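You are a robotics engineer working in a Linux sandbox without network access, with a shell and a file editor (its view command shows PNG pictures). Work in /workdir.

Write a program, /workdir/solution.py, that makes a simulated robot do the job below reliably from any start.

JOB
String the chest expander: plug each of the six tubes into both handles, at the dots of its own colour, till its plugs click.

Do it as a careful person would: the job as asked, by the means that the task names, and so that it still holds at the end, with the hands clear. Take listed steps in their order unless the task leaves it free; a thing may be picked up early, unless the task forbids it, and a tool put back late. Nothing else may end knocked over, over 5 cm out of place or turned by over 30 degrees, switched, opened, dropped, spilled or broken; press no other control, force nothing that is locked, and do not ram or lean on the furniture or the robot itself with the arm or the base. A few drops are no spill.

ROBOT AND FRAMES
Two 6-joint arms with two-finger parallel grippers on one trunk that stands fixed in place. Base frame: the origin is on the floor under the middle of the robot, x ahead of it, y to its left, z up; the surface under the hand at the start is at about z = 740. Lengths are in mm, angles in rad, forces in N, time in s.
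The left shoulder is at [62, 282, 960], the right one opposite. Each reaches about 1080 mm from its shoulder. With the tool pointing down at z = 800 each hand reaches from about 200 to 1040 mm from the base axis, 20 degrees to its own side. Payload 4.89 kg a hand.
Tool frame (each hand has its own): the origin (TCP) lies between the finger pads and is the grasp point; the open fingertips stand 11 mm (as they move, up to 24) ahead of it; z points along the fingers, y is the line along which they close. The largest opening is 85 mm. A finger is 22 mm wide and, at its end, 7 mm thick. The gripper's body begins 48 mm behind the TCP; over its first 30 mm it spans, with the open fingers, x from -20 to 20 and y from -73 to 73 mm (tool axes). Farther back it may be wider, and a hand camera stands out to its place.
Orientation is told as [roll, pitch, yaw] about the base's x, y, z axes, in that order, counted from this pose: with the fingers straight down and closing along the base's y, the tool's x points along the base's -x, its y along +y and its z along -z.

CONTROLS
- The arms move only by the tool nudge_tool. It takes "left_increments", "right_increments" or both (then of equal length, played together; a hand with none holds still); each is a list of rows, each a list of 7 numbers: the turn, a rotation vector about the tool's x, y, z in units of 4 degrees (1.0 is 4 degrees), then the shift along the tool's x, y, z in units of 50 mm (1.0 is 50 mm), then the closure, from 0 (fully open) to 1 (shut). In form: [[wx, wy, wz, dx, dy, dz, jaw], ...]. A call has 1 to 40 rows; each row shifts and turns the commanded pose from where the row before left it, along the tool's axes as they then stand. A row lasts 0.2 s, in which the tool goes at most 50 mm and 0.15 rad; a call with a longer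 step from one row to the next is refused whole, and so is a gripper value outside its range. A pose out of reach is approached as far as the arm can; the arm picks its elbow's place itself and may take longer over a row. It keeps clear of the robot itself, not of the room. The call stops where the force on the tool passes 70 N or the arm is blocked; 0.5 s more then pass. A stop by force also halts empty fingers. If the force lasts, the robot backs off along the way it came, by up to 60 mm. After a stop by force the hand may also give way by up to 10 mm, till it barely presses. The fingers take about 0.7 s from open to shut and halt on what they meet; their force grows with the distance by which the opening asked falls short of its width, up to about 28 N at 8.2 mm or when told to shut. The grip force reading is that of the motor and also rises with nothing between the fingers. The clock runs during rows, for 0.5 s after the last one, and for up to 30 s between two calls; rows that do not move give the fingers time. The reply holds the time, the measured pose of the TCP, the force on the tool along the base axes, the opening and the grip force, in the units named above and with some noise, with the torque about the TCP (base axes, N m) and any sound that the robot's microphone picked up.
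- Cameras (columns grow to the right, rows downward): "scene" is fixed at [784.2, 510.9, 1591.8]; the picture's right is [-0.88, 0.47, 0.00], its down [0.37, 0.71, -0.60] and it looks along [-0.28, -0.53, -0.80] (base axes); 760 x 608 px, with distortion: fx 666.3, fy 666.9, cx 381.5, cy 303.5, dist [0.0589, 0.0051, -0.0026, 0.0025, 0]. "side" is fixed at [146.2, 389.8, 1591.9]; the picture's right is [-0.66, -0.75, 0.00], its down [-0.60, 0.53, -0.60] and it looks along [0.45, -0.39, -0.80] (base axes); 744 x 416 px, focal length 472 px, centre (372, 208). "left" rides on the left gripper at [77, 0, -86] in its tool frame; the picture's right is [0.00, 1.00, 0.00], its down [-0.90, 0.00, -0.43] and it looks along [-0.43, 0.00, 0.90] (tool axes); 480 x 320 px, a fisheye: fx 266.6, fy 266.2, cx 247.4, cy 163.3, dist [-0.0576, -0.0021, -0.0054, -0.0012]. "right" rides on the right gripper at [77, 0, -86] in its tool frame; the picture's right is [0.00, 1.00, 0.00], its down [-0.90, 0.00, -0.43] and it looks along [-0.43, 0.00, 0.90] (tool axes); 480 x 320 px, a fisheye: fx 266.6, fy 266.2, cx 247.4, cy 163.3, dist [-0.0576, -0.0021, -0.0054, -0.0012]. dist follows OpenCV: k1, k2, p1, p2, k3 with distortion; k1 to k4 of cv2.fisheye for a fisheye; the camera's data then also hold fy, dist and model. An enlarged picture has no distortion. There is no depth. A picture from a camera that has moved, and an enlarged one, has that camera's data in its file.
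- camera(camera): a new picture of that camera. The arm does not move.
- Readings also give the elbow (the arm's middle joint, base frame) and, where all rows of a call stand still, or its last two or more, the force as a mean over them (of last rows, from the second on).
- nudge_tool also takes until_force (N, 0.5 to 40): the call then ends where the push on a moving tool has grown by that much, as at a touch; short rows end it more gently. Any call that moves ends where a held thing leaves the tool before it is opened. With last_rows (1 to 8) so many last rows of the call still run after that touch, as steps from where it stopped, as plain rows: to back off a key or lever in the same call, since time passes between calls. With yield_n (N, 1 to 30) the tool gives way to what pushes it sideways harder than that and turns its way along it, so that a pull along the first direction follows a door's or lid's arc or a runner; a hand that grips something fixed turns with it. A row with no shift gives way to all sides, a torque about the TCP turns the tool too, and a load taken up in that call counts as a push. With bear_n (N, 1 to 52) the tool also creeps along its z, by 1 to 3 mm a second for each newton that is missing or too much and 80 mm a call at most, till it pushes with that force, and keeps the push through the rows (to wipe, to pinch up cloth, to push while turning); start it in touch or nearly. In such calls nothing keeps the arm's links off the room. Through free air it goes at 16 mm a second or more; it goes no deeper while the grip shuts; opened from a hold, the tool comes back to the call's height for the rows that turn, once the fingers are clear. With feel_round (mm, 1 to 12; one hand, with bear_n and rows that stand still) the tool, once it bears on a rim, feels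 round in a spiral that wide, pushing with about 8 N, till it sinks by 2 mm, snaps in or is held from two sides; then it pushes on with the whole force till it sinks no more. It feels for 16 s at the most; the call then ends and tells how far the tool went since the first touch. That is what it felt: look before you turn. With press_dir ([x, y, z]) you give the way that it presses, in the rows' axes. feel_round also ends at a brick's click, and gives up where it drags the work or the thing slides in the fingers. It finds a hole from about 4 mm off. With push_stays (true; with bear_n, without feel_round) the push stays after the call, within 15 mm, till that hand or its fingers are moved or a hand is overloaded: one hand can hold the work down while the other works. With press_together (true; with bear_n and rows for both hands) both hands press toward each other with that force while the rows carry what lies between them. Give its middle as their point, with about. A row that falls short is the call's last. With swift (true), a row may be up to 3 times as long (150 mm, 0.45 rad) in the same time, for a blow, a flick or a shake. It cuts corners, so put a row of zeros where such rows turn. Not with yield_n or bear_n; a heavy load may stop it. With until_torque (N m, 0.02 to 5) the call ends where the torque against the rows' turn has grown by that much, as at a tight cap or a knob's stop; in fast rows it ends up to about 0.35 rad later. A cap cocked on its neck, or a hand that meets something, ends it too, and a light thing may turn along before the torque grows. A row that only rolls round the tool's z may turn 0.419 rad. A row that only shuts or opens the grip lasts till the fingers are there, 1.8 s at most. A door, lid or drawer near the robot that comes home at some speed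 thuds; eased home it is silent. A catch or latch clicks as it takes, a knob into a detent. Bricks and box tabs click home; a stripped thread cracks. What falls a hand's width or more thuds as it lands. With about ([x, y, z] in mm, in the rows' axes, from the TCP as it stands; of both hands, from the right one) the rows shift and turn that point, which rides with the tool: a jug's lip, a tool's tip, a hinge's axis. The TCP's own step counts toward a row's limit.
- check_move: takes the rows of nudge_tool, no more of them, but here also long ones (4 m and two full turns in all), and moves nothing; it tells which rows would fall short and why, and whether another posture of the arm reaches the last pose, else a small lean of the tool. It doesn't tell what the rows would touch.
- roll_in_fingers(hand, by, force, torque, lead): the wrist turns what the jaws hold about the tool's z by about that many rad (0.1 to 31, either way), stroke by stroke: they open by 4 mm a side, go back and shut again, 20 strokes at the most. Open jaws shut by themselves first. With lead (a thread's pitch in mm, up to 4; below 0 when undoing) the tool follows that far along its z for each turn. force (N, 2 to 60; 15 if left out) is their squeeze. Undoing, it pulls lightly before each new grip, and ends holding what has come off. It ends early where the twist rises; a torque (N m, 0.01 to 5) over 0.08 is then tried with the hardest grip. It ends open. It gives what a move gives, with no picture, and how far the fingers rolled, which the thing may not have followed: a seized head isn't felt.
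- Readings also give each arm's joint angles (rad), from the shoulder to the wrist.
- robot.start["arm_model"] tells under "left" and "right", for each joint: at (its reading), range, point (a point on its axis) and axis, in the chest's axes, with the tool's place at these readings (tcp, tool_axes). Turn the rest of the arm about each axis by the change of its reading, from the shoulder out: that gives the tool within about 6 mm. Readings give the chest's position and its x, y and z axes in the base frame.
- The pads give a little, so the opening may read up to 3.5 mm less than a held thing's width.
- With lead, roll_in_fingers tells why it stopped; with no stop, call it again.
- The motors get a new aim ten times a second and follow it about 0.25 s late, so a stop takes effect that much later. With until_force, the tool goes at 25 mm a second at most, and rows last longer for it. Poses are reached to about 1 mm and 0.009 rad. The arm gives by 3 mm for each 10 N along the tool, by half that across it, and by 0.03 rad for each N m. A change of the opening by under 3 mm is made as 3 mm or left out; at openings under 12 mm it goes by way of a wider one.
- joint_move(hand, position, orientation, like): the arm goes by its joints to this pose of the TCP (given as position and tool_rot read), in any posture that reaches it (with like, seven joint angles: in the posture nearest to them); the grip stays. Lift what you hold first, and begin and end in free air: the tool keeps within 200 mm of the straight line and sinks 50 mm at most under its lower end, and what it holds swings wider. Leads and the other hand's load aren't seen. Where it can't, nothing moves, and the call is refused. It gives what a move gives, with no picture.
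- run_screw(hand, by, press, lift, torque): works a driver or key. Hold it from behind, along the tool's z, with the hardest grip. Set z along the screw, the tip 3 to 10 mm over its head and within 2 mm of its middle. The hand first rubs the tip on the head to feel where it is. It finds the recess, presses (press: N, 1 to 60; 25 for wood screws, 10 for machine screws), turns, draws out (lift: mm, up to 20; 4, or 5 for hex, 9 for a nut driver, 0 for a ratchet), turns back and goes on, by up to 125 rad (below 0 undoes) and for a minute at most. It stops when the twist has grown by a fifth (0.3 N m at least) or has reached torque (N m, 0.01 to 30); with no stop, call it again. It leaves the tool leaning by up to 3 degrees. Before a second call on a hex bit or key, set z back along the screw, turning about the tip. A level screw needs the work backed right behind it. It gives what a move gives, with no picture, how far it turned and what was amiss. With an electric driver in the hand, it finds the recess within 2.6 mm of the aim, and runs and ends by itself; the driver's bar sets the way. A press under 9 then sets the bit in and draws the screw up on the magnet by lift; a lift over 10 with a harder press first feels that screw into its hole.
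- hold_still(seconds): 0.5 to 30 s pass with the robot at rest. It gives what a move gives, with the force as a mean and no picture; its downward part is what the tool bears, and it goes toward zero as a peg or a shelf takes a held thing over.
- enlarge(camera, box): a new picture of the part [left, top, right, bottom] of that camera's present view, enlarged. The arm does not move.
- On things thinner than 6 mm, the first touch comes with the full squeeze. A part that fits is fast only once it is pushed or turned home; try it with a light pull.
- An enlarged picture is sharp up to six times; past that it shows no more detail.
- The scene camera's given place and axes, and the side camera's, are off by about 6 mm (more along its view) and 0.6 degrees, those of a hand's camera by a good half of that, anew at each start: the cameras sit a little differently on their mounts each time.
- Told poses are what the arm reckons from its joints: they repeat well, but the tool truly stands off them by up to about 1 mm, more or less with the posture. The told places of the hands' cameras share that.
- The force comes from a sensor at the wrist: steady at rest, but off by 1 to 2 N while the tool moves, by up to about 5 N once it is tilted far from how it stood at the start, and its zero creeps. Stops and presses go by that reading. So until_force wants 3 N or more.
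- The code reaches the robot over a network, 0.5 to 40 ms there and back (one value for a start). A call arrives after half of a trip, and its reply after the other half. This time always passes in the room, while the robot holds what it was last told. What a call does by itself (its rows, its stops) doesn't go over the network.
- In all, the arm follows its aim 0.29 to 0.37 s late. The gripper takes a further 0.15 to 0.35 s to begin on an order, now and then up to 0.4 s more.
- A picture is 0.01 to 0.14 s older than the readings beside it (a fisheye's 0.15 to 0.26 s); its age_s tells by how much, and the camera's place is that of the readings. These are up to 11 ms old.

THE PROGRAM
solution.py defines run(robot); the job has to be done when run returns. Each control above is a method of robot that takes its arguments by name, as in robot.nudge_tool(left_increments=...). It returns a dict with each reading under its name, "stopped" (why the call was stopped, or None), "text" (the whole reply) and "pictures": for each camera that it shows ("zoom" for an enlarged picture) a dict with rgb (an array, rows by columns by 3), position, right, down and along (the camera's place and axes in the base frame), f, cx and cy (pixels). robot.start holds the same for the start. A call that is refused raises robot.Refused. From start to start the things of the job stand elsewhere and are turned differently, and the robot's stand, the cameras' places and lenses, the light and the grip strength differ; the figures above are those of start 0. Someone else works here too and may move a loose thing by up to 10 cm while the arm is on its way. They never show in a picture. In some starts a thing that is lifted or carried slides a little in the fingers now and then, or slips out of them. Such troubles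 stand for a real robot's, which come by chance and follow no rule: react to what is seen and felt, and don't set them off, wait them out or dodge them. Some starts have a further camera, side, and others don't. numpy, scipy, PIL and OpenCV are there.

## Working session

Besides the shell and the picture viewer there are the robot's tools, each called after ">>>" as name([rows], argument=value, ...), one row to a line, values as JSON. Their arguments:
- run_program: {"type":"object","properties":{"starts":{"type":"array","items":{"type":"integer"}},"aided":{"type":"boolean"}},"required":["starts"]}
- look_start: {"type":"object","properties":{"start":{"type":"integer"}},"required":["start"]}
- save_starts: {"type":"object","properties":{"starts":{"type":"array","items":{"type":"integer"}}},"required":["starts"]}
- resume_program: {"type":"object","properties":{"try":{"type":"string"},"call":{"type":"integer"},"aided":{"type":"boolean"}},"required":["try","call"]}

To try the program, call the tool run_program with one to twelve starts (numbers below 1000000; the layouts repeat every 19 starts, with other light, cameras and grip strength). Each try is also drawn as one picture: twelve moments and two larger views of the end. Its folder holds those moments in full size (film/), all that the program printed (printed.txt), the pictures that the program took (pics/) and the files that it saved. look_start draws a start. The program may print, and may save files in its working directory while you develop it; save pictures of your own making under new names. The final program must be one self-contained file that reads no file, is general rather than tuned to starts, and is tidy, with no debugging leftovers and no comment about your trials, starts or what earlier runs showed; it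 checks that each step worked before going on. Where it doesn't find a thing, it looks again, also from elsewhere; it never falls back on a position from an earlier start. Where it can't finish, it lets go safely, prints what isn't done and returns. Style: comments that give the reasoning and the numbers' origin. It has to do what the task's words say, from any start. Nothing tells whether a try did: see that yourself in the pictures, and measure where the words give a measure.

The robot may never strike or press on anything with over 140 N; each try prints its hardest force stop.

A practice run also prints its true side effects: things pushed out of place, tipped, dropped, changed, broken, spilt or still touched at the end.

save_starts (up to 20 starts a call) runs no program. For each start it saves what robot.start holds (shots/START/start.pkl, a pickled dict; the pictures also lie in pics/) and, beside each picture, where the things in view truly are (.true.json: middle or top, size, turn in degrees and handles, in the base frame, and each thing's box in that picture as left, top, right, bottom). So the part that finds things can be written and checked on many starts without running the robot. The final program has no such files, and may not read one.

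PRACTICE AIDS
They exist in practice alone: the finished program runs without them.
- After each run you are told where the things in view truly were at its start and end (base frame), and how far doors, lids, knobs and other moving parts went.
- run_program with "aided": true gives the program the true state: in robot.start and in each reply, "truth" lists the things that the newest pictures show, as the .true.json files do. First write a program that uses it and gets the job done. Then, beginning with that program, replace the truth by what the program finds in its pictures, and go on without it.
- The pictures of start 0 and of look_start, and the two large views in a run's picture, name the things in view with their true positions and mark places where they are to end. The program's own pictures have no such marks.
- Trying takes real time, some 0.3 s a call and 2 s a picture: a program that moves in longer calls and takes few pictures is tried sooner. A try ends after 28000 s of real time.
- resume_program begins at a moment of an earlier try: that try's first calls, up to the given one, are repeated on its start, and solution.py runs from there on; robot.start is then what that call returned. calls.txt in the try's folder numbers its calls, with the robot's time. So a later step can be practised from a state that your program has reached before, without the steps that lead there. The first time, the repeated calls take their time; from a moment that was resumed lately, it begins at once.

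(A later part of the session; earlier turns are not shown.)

View /workdir/v/a.png

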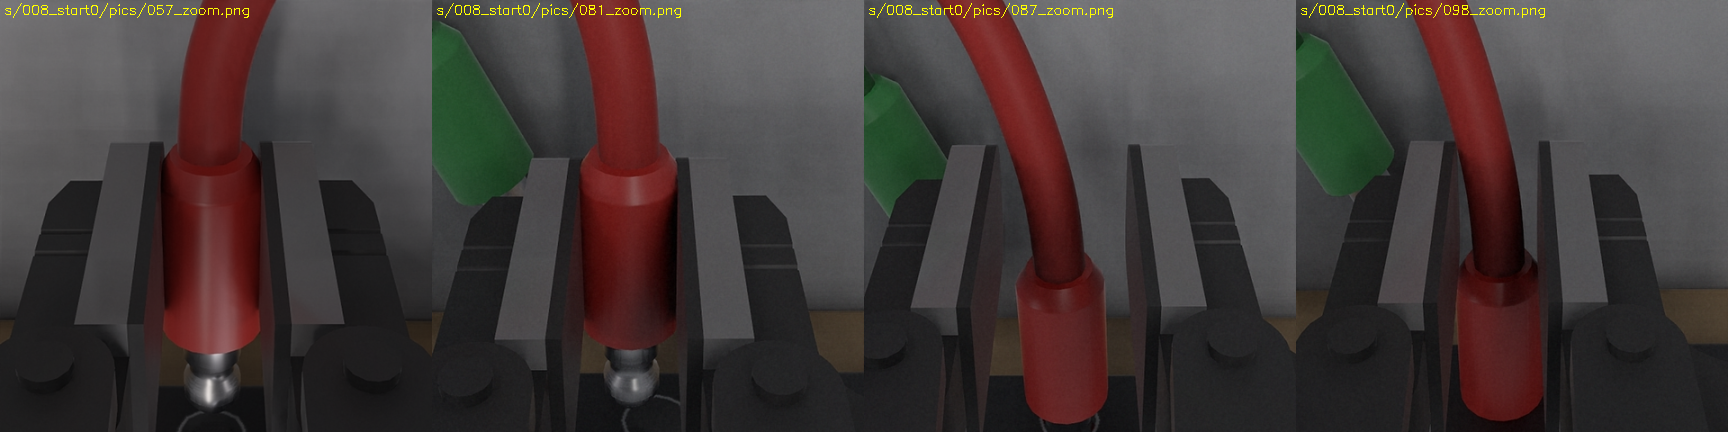

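```bash
cd /workdir && ls -la . src && cat src/a_head.py src/b_geom.py src/c_arms.py
```

```text
.:
total 128
drwxr-xr-x  8 agent agent  4096 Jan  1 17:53 .
drwxr-xr-x 22 root  root   4096 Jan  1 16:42 ..
-rw-r--r--  1 agent agent   517 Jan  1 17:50 dev.py
-rw-r--r--  1 agent agent   761 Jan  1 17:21 ex1.py
-rw-r--r--  1 agent agent   957 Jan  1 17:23 ex2.py
-rw-r--r--  1 agent agent  1956 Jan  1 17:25 ex3.py
-rw-r--r--  1 agent agent   806 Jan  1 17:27 ex4.py
-rw-r--r--  1 agent agent  1997 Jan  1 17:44 ex5.py
-rw-r--r--  1 agent agent  2812 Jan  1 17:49 ex6.py
-rw-r--r--  1 agent agent  1526 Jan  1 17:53 ex7.py
-rw-r--r--  1 agent agent  1539 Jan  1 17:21 lib0.py
-rw-r--r--  1 agent agent  1294 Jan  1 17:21 lib1.py
-rw-r--r--  1 agent agent   792 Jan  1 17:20 mont.py
drwxr-xr-x  2 agent agent  4096 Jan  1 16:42 pics
drwxr-xr-x 18 agent agent  4096 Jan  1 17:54 runs
drwxr-xr-x 21 agent agent  4096 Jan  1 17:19 shots
-rw-r--r--  1 agent agent 16444 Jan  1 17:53 solution.py
drwxr-xr-x  2 agent agent  4096 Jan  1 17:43 src
drwxr-xr-x  3 agent agent  4096 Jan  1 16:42 start0
-rw-r--r--  1 agent agent  1095 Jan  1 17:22 t1.py
-rw-r--r--  1 agent agent   260 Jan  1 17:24 t2.py
-rw-r--r--  1 agent agent  3113 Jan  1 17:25 t3.py
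-rw-r--r--  1 agent agent   385 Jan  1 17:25 t4.py
-rw-r--r--  1 agent agent   868 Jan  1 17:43 t5.py
-rw-r--r--  1 agent agent   973 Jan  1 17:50 t6.py
-rw-r--r--  1 agent agent  1074 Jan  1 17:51 t7.py
-rw-r--r--  1 agent agent   892 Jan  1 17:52 t8.py
drwxr-xr-x  2 agent agent  4096 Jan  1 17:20 v

src:
total 32
drwxr-xr-x 2 agent agent 4096 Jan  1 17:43 .
drwxr-xr-x 8 agent agent 4096 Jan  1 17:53 ..
-rw-r--r-- 1 agent agent 1555 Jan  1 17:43 a_head.py
-rw-r--r-- 1 agent agent 2539 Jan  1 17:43 b_geom.py
-rw-r--r-- 1 agent agent 5149 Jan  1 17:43 c_arms.py
-rw-r--r-- 1 agent agent 5675 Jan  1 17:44 d_handles.py
"""Strings the chest expander: six coloured tubes go between two clamped handles.

Plan: find the handles, and calibrate each hand's camera on its handle's dots.
Then, over and over: survey the table, take a tube that lies on top with one
hand at each plug, carry it to the dots of its colour and push each plug home
till it snaps. A tube whose plugs are hemmed in, or whose lane is still crossed
by a loose tube, is first laid on a free part of the table.

Lengths are in mm, angles in rad, forces in N.
"""
import copy

import cv2
import numpy as np
from scipy import ndimage
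from scipy.optimize import least_squares, linear_sum_assignment
from scipy.spatial import cKDTree
from scipy.spatial.transform import Rotation
from scipy.sparse import coo_matrix
from scipy.sparse.csgraph import dijkstra

HANDS = ("left", "right")
SIDE = {"left": 1.0, "right": -1.0}
EX, EY, EZ = np.eye(3)

# The robot, from its description.
TABLE = 740.0
TOOL_DOWN = np.diag([-1.0, 1.0, -1.0])
MOUNT_AT = np.array([77.0, 0.0, -86.0])
MOUNT_AXES = np.array([[0.0, 1.0, 0.0], [-0.9028, 0.0, -0.43], [-0.43, 0.0, 0.9028]])
FULL_OPENING = 85.0

# The handles, measured in calibrated close-ups.
DOT_HEIGHT = 42.5        # the dots lie this far over the table
DOT_PITCH = 29.0
DOT_RING = 8.5           # radius of the white ring round a dot
FACE = 13.0              # the bar's inner face stands this far in front of the dots
SOCKET_DROP = 13.2       # and a socket's axis this far under them
HANDLE_SPAN = (330.0, 450.0)   # a tube of 395 mm fits only rows of dots this far apart


# ---------------------------------------------------------------- geometry

def unit(v):
    v = np.asarray(v, float)
    return v / np.maximum(np.linalg.norm(v, axis=-1, keepdims=True), 1e-12)


def heading(angle):
    return np.array([np.cos(angle), np.sin(angle), 0.0])


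def angle_of(v):
    return float(np.arctan2(v[1], v[0]))


def wrap(angle):
    return (angle + np.pi) % (2 * np.pi) - np.pi


def tool_axes(yaw, tilt=0.0):
    """Fingers down, the camera looking towards `yaw`; tilt swings the wrist that way."""
    return (Rotation.from_rotvec(yaw * EZ).as_matrix() @ TOOL_DOWN
            @ Rotation.from_rotvec(tilt * EY).as_matrix())


class View:
    """A picture and the camera that took it."""

    def __init__(self, picture):
        self.rgb = picture.get("rgb")
        self.at = np.array(picture["position"], float)
        self.axes = np.array([picture["right"], picture["down"], picture["along"]], float)
        self.focal = np.array([picture["f"], picture.get("fy", picture["f"])], float)
        self.centre = np.array([picture["cx"], picture["cy"]], float)
        self.fisheye = picture.get("model") == "fisheye"
        self.dist = picture.get("dist")

    def placed(self, pose, mount):
        """The same picture, its camera placed from a tool pose and a mount."""
        view = copy.copy(self)
        view.pose = pose
        view.at = pose[0] + pose[1] @ mount[0]
        view.axes = mount[1] @ pose[1].T
        return view

    def project(self, points):
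        q = (np.asarray(points, float) - self.at) @ self.axes.T
        xy = q[..., :2] / np.maximum(q[..., 2:], 1e-3)
        if self.dist is not None:
            r2 = (xy ** 2).sum(-1, keepdims=True)
            if self.fisheye:
                t = np.minimum(np.arctan(np.sqrt(r2)), 1.25)
                xy = unit(xy) * t * np.polyval([*self.dist[::-1], 1.0], t * t)
            else:
                k1, k2, p1, p2, k3 = self.dist
                tangential = np.array([p2, p1])
                xy = (xy * (np.polyval([k3, k2, k1, 1.0], r2) + 2 * (xy @ tangential)[..., None])
                      + r2 * tangential)
        return xy * self.focal + self.centre

    def sample(self, image, points, outside=0.0):
        """The values of `image` (shaped like this picture) at a 2-D array of points."""
        uv = np.clip(self.project(points), -1e4, 1e4).astype(np.float32)
        return cv2.remap(image, uv[..., 0], uv[..., 1], cv2.INTER_LINEAR,
                         borderMode=cv2.BORDER_CONSTANT, borderValue=(outside,) * 3)


# ---------------------------------------------------------------- the arms

class Arms:
    """Turns target poses into rows, and takes pictures with calibrated cameras."""

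    def __init__(self, robot):
        self.robot = robot
        self.reply = robot.start
        self.aim = {h: self.pose(h) for h in HANDS}
        self.opening = {h: FULL_OPENING for h in HANDS}
        self.mount = {h: (MOUNT_AT, MOUNT_AXES) for h in HANDS}
        self.lens = {h: View(robot.start["pictures"][h]) for h in HANDS}

    def pose(self, hand):
        turn = Rotation.from_euler("xyz", self.reply[hand + "_tool_rot"]).as_matrix()
        return np.array(self.reply[hand + "_position"], float), turn @ TOOL_DOWN

    def force(self, hand):
        return np.array(self.reply[hand + "_force"], float)

    def width(self, hand):
        return float(self.reply[hand + "_gripper_width"])

    def rows(self, hand, path):
        rows, (at, axes) = [], self.aim[hand]
        closure = float(np.clip(1 - self.opening[hand] / FULL_OPENING, 0, 1))
        for new_at, new_axes in path:
            turn = Rotation.from_matrix(axes.T @ new_axes).as_rotvec() / np.radians(4)
            rows.append([*map(float, turn), *map(float, axes.T @ (new_at - at) / 50), closure])
            at, axes = new_at, new_axes
        return rows

    def paths(self, targets, step):
        """Straight, eased paths of equal length from the aims to the targets."""
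        turns = {h: Rotation.from_matrix(targets[h][1] @ self.aim[h][1].T).as_rotvec()
                 for h in targets}
        for h, turn in turns.items():
            # The wrist can't pass through pointing backwards: go round by the front.
            before, after = (angle_of(-p[1][:, 0]) for p in (self.aim[h], targets[h]))
            if abs(after - before) > np.pi and np.linalg.norm(turn) > 1e-6:
                turns[h] = turn - 2 * np.pi * unit(turn)
        need = max(max(np.linalg.norm(targets[h][0] - self.aim[h][0]) / step,
                       np.linalg.norm(turns[h]) / 0.14) for h in targets)
        speeds = np.ones(max(1, int(np.ceil(need))))
        if need > 2:
            speeds = np.r_[0.3, 0.7, np.ones(int(np.ceil(need)) - 2), 0.7, 0.3]
        shares = np.cumsum(speeds) / speeds.sum()
        return {h: [(self.aim[h][0] + s * (targets[h][0] - self.aim[h][0]),
                     Rotation.from_rotvec(s * turns[h]).as_matrix() @ self.aim[h][1])
                    for s in shares] for h in targets}

    def follow(self, paths, free=True, **options):
        """Plays the paths. Returns False if a force or a block stopped them."""
        count = len(next(iter(paths.values())))
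        for first in range(0, count, 40):
            part = {h: p[first:first + 40] for h, p in paths.items()}
            rows = {h + "_increments": self.rows(h, p) for h, p in part.items()}
            self.reply = self.robot.nudge_tool(**rows, **options)
            stopped = bool(self.reply["stopped"])
            for h, p in part.items():
                at, axes = self.pose(h)
                miss = Rotation.from_matrix(axes @ p[-1][1].T).as_rotvec()
                # The robot keeps its own aim between calls. Poses are reached to 1 mm
                # and 0.009 rad, so a small miss is mostly scatter and is taken over
                # only in part; under load it is the arm giving way, and not at all.
                share = 0.3 if free else 0.0
                if stopped or np.linalg.norm(at - p[-1][0]) > (3 if free else 15):
                    share = 1.0
                self.aim[h] = (p[-1][0] + share * (at - p[-1][0]),
                               Rotation.from_rotvec(share * miss).as_matrix() @ p[-1][1])
            if stopped:
                return False
        return True

    def move(self, targets, step=45.0, rest=0, **options):
        """Moves the hands together; `rest` rows of standing still follow."""
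        paths = {h: p + p[-1:] * rest for h, p in self.paths(targets, step).items()}
        return self.follow(paths, **options)

    def shift(self, shifts, **options):
        return self.move({h: (self.aim[h][0] + s, self.aim[h][1]) for h, s in shifts.items()},
                         **options)

    def set_opening(self, openings):
        self.opening.update(openings)
        self.follow({h: [self.aim[h]] * 3 for h in openings}, free=False)

    def look(self, hand, points=None):
        """A picture of the hand's camera, enlarged on `points` if they are given.

        A picture is up to 0.26 s old, so the move before it ends with two still rows.
        """
        pose = self.pose(hand)
        if points is None:
            reply = self.robot.camera(camera=hand)
        else:
            lens = self.lens[hand].placed(pose, self.mount[hand])
            uv, size = lens.project(points), np.array(lens.rgb.shape[1::-1])
            low = np.clip(np.floor(uv.min(0)), 0, size - 40)
            high = np.clip(np.ceil(uv.max(0)), low + 40, size)
            reply = self.robot.enlarge(camera=hand, box=[int(v) for v in (*low, *high)])
        return View(next(iter(reply["pictures"].values()))).placed(pose, self.mount[hand])
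```

```bash
cd /workdir && cat src/d_handles.py && cat dev.py mont.py ex5.py t7.py
```

```text
# ---------------------------------------------------------------- the handles

class Handle:
    """A row of six dots. `inward` points at the other handle, `along` away from the robot."""

    def __init__(self, centre, inward):
        self.centre = np.array(centre, float)
        self.inward = unit(inward)
        self.along = np.cross(EZ, self.inward)
        self.along *= np.sign(self.along[0])
        self.colours = None

    def point(self, along, inward, up=0.0):
        return self.centre + along * self.along + inward * self.inward + up * EZ

    def dots(self):
        return np.array([self.point((k - 2.5) * DOT_PITCH, 0) for k in range(6)])

    def socket(self, colour):
        return self.dots()[self.colours.index(colour)] + FACE * self.inward - SOCKET_DROP * EZ


def plane_grid(centre, axis_a, axis_b, half_a, half_b, step):
    a = np.arange(-round(half_a / step), round(half_a / step) + 1) * step
    b = np.arange(-round(half_b / step), round(half_b / step) + 1) * step
    return centre + a[None, :, None] * axis_a + b[:, None, None] * axis_b


def find_dot_rows(view):
    """Rows of six white rings in a picture, as (score, centre, angle of the row)."""
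    step = 1.5
    grid = plane_grid(np.array([680.0, 0.0, TABLE + DOT_HEIGHT]), EX, EY, 450, 600, step)
    # The least of the three channels leaves the rings bright and the colours dark.
    image = np.log(view.sample(view.rgb.min(2).astype(np.float32), grid) + 15)
    r = np.linalg.norm(plane_grid(np.zeros(3), EX, EY, 13.5, 13.5, step), axis=-1)
    ring = np.exp(-((r - DOT_RING) / 2.0) ** 2).astype(np.float32)
    match = cv2.matchTemplate(image, ring, cv2.TM_CCOEFF_NORMED)
    grid = grid[9:-9, 9:-9]
    match = cv2.dilate(np.nan_to_num(match), np.ones((3, 3), np.uint8))
    best, best_angle = np.zeros_like(match), np.zeros_like(match)
    for angle in np.radians(np.arange(-60, 60.1, 1.5)):
        total = np.zeros_like(match)
        for k in range(6):
            d = (k - 2.5) * DOT_PITCH / step * heading(angle)
            total += cv2.warpAffine(match, np.float32([[1, 0, -d[0]], [0, 1, -d[1]]]),
                                    match.shape[::-1]) / 6
        best_angle[total > best] = angle
        best = np.maximum(best, total)
    found = []
    for _ in range(2):
        i, j = np.unravel_index(best.argmax(), best.shape)
        if best[i, j] > 0.45:
            found.append((float(best[i, j]), grid[i, j], float(best_angle[i, j])))
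        best[np.linalg.norm(grid - grid[i, j], axis=-1) < 150] = 0
    return found


def pair_handles(rows):
    """The best two rows that face each other, as a Handle for each hand; or None."""
    best, best_score = None, 0.0
    for score_a, a, angle_a in rows:
        for score_b, b, angle_b in rows:
            across = unit(a - b)
            facing = max(abs(across @ heading(angle_a)), abs(across @ heading(angle_b))) < 0.12
            apart = HANDLE_SPAN[0] < np.linalg.norm(a - b) < HANDLE_SPAN[1]
            if facing and apart and a[1] > b[1] and score_a + score_b > best_score:
                best_score = score_a + score_b
                best = {"left": Handle(a, -across), "right": Handle(b, across)}
    return best


def find_rings(view, handle):
    """The middles of the six rings within 30 mm of where `handle` has them, or None."""
    step, half, search = 0.25, 46, 120
    r = np.linalg.norm(plane_grid(np.zeros(3), EX, EY, half * step, half * step, step), axis=-1)
    narrow, wide = (np.exp(-((r - DOT_RING) / w) ** 2) for w in (0.7, 1.6))
    ring = (narrow / narrow.sum() - wide / wide.sum()).astype(np.float32)
    grey = view.rgb.min(2).astype(np.float32)
    reach = (half + search) * step
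    grids = [plane_grid(dot, handle.along, handle.inward, reach, reach, step)
             for dot in handle.dots()]
    matches = [np.nan_to_num(cv2.matchTemplate(view.sample(grey, g), ring, cv2.TM_CCOEFF_NORMED))
               for g in grids]
    # First the shift that suits all six, so that no ring is taken for its neighbour.
    together = sum(cv2.dilate(m, np.ones((33, 33), np.uint8)) for m in matches)
    near = np.zeros(together.shape, np.uint8)
    near[np.unravel_index(cv2.blur(together, (21, 21)).argmax(), together.shape)] = 1
    near = cv2.dilate(near, np.ones((57, 57), np.uint8))
    middles = []
    for grid, match in zip(grids, matches):
        match = match * near
        if match.max() < 0.35:
            return None
        weight = np.maximum(match - 0.8 * match.max(), 0)
        middles.append((grid[half:-half, half:-half] * weight[..., None]).sum((0, 1)) / weight.sum())
    return np.array(middles)


def fit_mount(sightings, handle):
    """The camera's mount and the handle's place that explain all sightings of the dots.

    The mount is told to about 4 mm and 0.006 rad; a dot is seen to about 0.15 mm.
    Returns the mount, the handle and the mean miss in mm.
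    """
    def unpack(x):
        mount = (MOUNT_AT + x[:3], Rotation.from_rotvec(x[3:6]).as_matrix() @ MOUNT_AXES)
        return mount, Handle(handle.centre + x[6:9], heading(angle_of(handle.inward) + x[9]))

    def misses(x):
        mount, placed = unpack(x)
        seen = [(view.placed(view.pose, mount).project(placed.dots()) - uv)
                * np.linalg.norm(view.at - placed.centre) / view.focal for view, uv in sightings]
        height = placed.centre[2] - TABLE - DOT_HEIGHT
        return np.r_[np.ravel(seen) / 0.15, x[:3] / 4, x[3:6] / 0.006, height / 0.5]

    fit = least_squares(misses, np.zeros(10), loss="soft_l1",
                        x_scale=[1, 1, 1, .01, .01, .01, 1, 1, 1, .01])
    return *unpack(fit.x), 0.15 * float(np.sqrt(np.mean(fit.fun[:-7] ** 2)))
import glob,pickle,json,time,sys
exec(''.join(open(f).read() for f in sorted(glob.glob('/workdir/src/[a-y]_*.py'))))
from mont import mont
np.set_printoptions(suppress=True,linewidth=200,precision=2)
def V_(d):
    v=View.__new__(View); v.__dict__=dict(d); return v
def bgr(a): return np.ascontiguousarray(a[...,::-1])
def truth(s):
    T={}
    for f in glob.glob(f'/workdir/shots/{s}/pics/*.true.json'):
        for t in json.load(open(f))['things']: T[(t['name'],tuple(t['centre']))]=t
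    return list(T.values())
import sys,cv2,numpy as np
def mont(files,out,cols,scale=1.0,labels=None):
    ims=[cv2.imread(f) if isinstance(f,str) else f for f in files]
    ims=[cv2.resize(i,None,fx=scale,fy=scale,interpolation=cv2.INTER_AREA if scale<1 else cv2.INTER_CUBIC) for i in ims]
    h=max(i.shape[0] for i in ims);w=max(i.shape[1] for i in ims)
    rows=(len(ims)+cols-1)//cols
    M=np.zeros((rows*h,cols*w,3),np.uint8)
    for k,i in enumerate(ims):
        M[k//cols*h:k//cols*h+i.shape[0],k%cols*w:k%cols*w+i.shape[1]]=i
        l=labels[k] if labels else (files[k][-30:] if isinstance(files[k],str) else str(k))
        cv2.putText(M,l,(k%cols*w+4,k//cols*h+14),0,0.45,(0,255,255),1)
    cv2.imwrite(out,M)
if __name__=='__main__':
    mont(sys.argv[4:],sys.argv[1],int(sys.argv[2]),float(sys.argv[3]))

import pickle
def aim_camera(target, yaw, tilt, distance):
    axes = tool_axes(yaw, tilt)
    return target - axes @ (MOUNT_AXES[2] * distance + MOUNT_AT), axes

def run(robot):
    arms=Arms(robot); log={}
    rows=[r for p in robot.start['pictures'].values() for r in find_dot_rows(View(p))]
    handles=pair_handles(rows)
    out={h:angle_of(-handles[h].inward) for h in HANDS}
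    arms.move({h:(handles[h].point(0,20,220),tool_axes(out[h])) for h in HANDS})
    S={h:[] for h in HANDS}
    for yaw,tilt,d in [(0,0,300),(0,-.35,200),(0.7,0,200),(-1.4,0,200),(0,.2,200)]:
        ok=arms.move({h:aim_camera(handles[h].centre,out[h]+SIDE[h]*yaw,tilt,d) for h in HANDS},rest=2)
        for h in HANDS:
            H=handles[h]
            v=arms.look(h,[H.point(a,b) for a in (-115,115) for b in (-40,40)])
            m=find_rings(v,H)
            if m is None: print('no rings',h,yaw,tilt); continue
            S[h].append((v,v.project(m)))
            arms.mount[h],handles[h],miss=fit_mount(S[h],H)
            print(h,ok,np.round(arms.mount[h][0]-MOUNT_AT,2),np.round(handles[h].centre,2),round(angle_of(handles[h].along),4),round(miss,3))
    log['handles']={h:(handles[h].centre,handles[h].inward) for h in HANDS}; log['mount']=arms.mount
    log['cal']={h:[(v.__dict__,uv) for v,uv in S[h]] for h in HANDS}
    mid=(handles['left'].centre+handles['right'].centre)/2; U=handles['left'].along; V=handles['right'].inward
    print('span',np.linalg.norm(handles['left'].centre-handles['right'].centre))
    base=mid-200*U+30*V; base[2]=TABLE
    T={}
    for h in HANDS:
        axes=tool_axes(out[h],0.12); T[h]=(base+SIDE[h]*140*V+470*EZ-axes@MOUNT_AT,axes)
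    print(arms.move(T,rest=2),arms.reply['stopped'])
    log['survey']=[]
    for h in HANDS:
        for a,b in ((-340,10),(-10,340)):
            v=arms.look(h,[base+x*U+SIDE[h]*y*V for x in (a,b) for y in (0,350)])
            log['survey'].append((h,v.__dict__))
    log['base']=base
    pickle.dump(log,open('log.pkl','wb'))
from dev import *
ims=[]
for s in range(10):
    L=pickle.load(open(f'runs/006_start{s}/log.pkl','rb'))
    base=L['base']+6*EZ
    g=plane_grid(base,-EY,-EX,370,340,1.)
    out=np.zeros(g.shape,np.float32)
    for h,d in L['survey']:
        v=V_(d); im=v.sample(v.rgb.astype(np.float32),g); ok=v.sample(np.ones(v.rgb.shape[:2],np.float32),g)>.999
        ok&=(SIDE[h]*(g[...,1]-base[1])>0)|(out.sum(-1)==0)
        out[ok]=im[ok]
    ims.append(bgr(np.clip(out*1.3,0,255).astype(np.uint8)))
    txt=''
    for h in HANDS:
        v=V_(L['cal'][h][0][0]); v=v.placed(v.pose,L['mount'][h]); H=Handle(*L['handles'][h]); tab=np.median(v.rgb.reshape(-1,3),0)
        c=np.array([np.median(v.sample(v.rgb,plane_grid(d,EX,EY,3,3,1)).reshape(-1,3),0) for d in H.dots()])/tab
        l=np.log(c); a=(l[:,0]-l[:,1])/2**.5; b=(l[:,0]+l[:,1]-2*l[:,2])/6**.5
        txt+=f" {h[0]} {tab.astype(int)} "+' '.join(f'{np.degrees(np.arctan2(y,x)):.0f}/{np.hypot(x,y):.2f}' for x,y in zip(a,b))+f' {c[5].mean():.2f}'
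    print(s,txt)
mont(ims[:6],'v/a.png',3,.85,[str(i) for i in range(6)])
```

```bash
cd /workdir && cat ex6.py ex7.py; python3 t7.py; nproc; free -g; python3 -c "import numba" ; ls runs
```

```text
import pickle
def run(robot):
    arms=Arms(robot); log=[]
    arms.mount={'left':(MOUNT_AT+[-5.0,1.2,4.2],MOUNT_AXES),'right':(MOUNT_AT+[-1,1.6,1.4],MOUNT_AXES)}
    sc=View(robot.start['pictures']['scene'])
    P=np.array([620,200,1000.]); x=unit(sc.at-P); y=unit(np.cross(EZ,x)); z=np.cross(x,y)
    if z[2]>0: y=-y; z=-z
    A=np.c_[x,y,z]
    # camera on the far side of the scene camera
    A=A@np.diag([-1,-1,1.])
    print(robot.check_move(left_increments=arms.rows('left',[(P,A)]))['text'])
    arms.opening['left']=20
    print(arms.move({'left':(P,A)},rest=3), arms.reply['stopped'], arms.pose('left')[0])
    def zoom(pts):
        uv=sc.project(np.array(pts)); r=robot.enlarge(camera='scene',box=[int(v) for v in (*uv.min(0),*uv.max(0))])
        return list(r['pictures'].values())[0]
    log.append((arms.pose('left'),zoom([P+a*A[:,1]+b*A[:,2] for a in (-80,80) for b in (-90,35)])))
    A2=A@Rotation.from_rotvec([0,0,np.pi/2]).as_matrix()
    print(arms.move({'left':(P,A2)},rest=3), arms.reply['stopped'], arms.pose('left')[0])
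    log.append((arms.pose('left'),zoom([P+a*A[:,1]+b*A[:,2] for a in (-120,120) for b in (-200,35)])))
    pickle.dump(log,open('log.pkl','wb'))
    arms.opening['left']=85
    arms.move({'left':(np.array([600,200,1000.]),tool_axes(np.pi/2))},rest=2)
    arms.move({'left':(np.array([557,330,980.]),tool_axes(np.pi/2))},rest=2); log.append((arms.pose('left'),arms.look('left').__dict__))
    arms.move({'left':(np.array([557,200,900.]),tool_axes(np.pi/2))},rest=2); log.append((arms.pose('left'),arms.look('left').__dict__))
    # the right handle from its end
    arms.move({'right':(np.array([680,-275,830.]),tool_axes(0,-0.5))},rest=2); log.append((arms.pose('right'),arms.look('right',[np.array([725,y,z]) for y in (-380,-230) for z in (735,830)]).__dict__))
    arms.move({'right':(np.array([500,-250,950.]),tool_axes(-np.pi/2))})
    # out of reach
    r=robot.check_move(left_increments=arms.rows('left',[(np.array([984,95,900.]),tool_axes(np.pi/2))])); print(r)
    ok=arms.move({'left':(np.array([984,95,900.]),tool_axes(np.pi/2))},rest=2); print(ok,arms.reply['stopped'],[l for l in arms.reply['text'].split('\n') if not l.startswith(('right','chest'))],list(arms.reply))
    arms.move({'left':(np.array([600,200,900.]),tool_axes(np.pi/2))},rest=2); print(arms.pose('left')[0])
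    # one-handed lift of the red tube by its middle
    arms.opening['left']=24
    G=np.array([480,2,765.3]); A=tool_axes(np.radians(98))
    arms.move({'left':(G+60*EZ,A)},rest=1); arms.move({'left':(G,A)},step=15,rest=2); arms.look('left'); arms.set_opening({'left':0}); print(arms.width('left'),arms.reply['left_grip_force'])
    for dz in (40,60,60):
        arms.shift({'left':dz*EZ},step=20,rest=3); robot.camera(camera='side')
    pickle.dump(log,open('log.pkl','wb'))

def run(robot):
    st=dict(robot.hold_still(seconds=0.5)); st['pictures']={h:robot.camera(camera=h)['pictures'][h] for h in HANDS}; robot.start=st
    arms=Arms(robot); arms.opening={'left':0,'right':0}
    S={'left':np.array([812.3-43.5,111.4,769.3]),'right':np.array([811.35-43.5,-250.2,769.3])}
    A={'left':tool_axes(np.radians(90.3)),'right':tool_axes(np.radians(-89.7))}
    def at(h,d,o): return {h:(S[h]-SIDE[h]*d*EY+18.5*EZ+o,A[h])}
    def show(h,t): print(h,t,np.round(arms.pose(h)[0]-S[h]-18.5*EZ,1),arms.force(h),arms.width(h),arms.reply.get('heard'),bool(arms.reply['stopped']))
    for h,offs in (('left',[0*EZ,1.5*EZ,-1.5*EZ,2.5*EZ,-2.5*EZ,3.5*EZ,-3.5*EZ]),('right',[1.5*EX,-1.5*EX,2.5*EX,-2.5*EX,3.5*EX,-3.5*EX])):
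        for o in offs:
            arms.move(at(h,35,o),rest=1)
            arms.move(at(h,22,o),step=2,until_force=14,free=False); show(h,o)
            arms.move(at(h,35,o),step=5,free=False)
        arms.look(h,[arms.pose(h)[0]-18*EZ+a*EY+b*EX for a in (-35,35) for b in (-15,15)])
    h='right'; o=0*EZ
    arms.move(at(h,35,o),rest=1); arms.move(at(h,20,o),step=2,free=False,rest=1); show(h,'in')
    arms.set_opening({h:19}); show(h,'open')
    arms.move(at(h,20+24,o),step=8,rest=2); 
    arms.look(h,[arms.pose(h)[0]-18*EZ+a*EY+b*EX for a in (-45,35) for b in (-15,15)])
    arms.set_opening({h:0}); show(h,'shut')
    for d in range(42,26,-2):
        arms.move(at(h,d,o),free=False); show(h,d)
    arms.look(h,[arms.pose(h)[0]-18*EZ+a*EY+b*EX for a in (-45,35) for b in (-15,15)])
0  l [105 104 106] 81/0.74 32/0.72 156/0.38 -110/0.47 -55/0.33 74/0.02 0.55 r [93 93 96] 83/0.89 33/0.91 160/0.52 -115/0.70 -54/0.48 90/0.01 0.44
1  l [139 138 142] 81/0.69 33/0.61 154/0.31 -109/0.40 -55/0.32 33/0.02 0.53 r [107 109 117] 82/0.85 32/0.87 158/0.49 -114/0.64 -54/0.45 -44/0.02 0.47
2  l [124 130 137] 82/0.70 31/0.65 160/0.34 -109/0.41 -59/0.28 -32/0.01 0.61 r [112 119 126] 83/0.85 33/0.88 160/0.50 -115/0.68 -55/0.46 -82/0.01 0.45
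3  l [105 110 115] 81/0.76 32/0.73 158/0.38 -109/0.46 -56/0.33 59/0.02 0.55 r [85 87 91] 83/0.89 32/0.95 160/0.53 -115/0.74 -55/0.49 106/0.01 0.41
4  l [124 126 133] 82/0.70 32/0.67 156/0.37 -110/0.45 -56/0.32 25/0.01 0.56 r [106 108 114] 82/0.84 33/0.87 160/0.50 -115/0.69 -56/0.44 -105/0.01 0.44
5  l [ 98 100 102] 81/0.76 32/0.71 157/0.38 -110/0.47 -55/0.32 60/0.03 0.56 r [105 105 108] 83/0.85 32/0.89 162/0.52 -115/0.69 -56/0.45 -90/0.01 0.45
6  l [122 131 132] 81/0.68 31/0.66 156/0.35 -110/0.45 -56/0.33 4/0.01 0.55 r [120 125 126] 81/0.61 32/0.62 156/0.35 -112/0.51 -55/0.41 -52/0.01 0.47
7  l [116 115 115] 81/0.72 31/0.69 157/0.35 -108/0.45 -57/0.33 -14/0.02 0.58 r [125 127 130] 82/0.84 33/0.88 160/0.50 -115/0.68 -55/0.45 -97/0.01 0.45
8  l [105 110 114] 81/0.74 31/0.70 157/0.36 -108/0.45 -55/0.32 35/0.03 0.56 r [90 93 99] 82/0.88 32/0.92 160/0.52 -115/0.71 -55/0.47 -54/0.01 0.42
9  l [109 112 117] 81/0.72 32/0.68 156/0.36 -109/0.45 -57/0.32 101/0.02 0.55 r [82 89 95] 82/0.87 32/0.92 160/0.52 -116/0.70 -55/0.47 -136/0.03 0.44
2
               total        used        free      shared  buff/cache   available
Mem:               3           0           3           0           0           3
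Swap:              0           0           0
002_start0
003_start0
004_start0
005_start0
006_start0
006_start1
006_start2
006_start3
006_start4
006_start5
006_start6
006_start7
006_start8
006_start9
007_start0
008_start0Traceback (most recent call last):
  File "<string>", line 1, in <module>
    import numba
ModuleNotFoundError: No module named 'numba'
```

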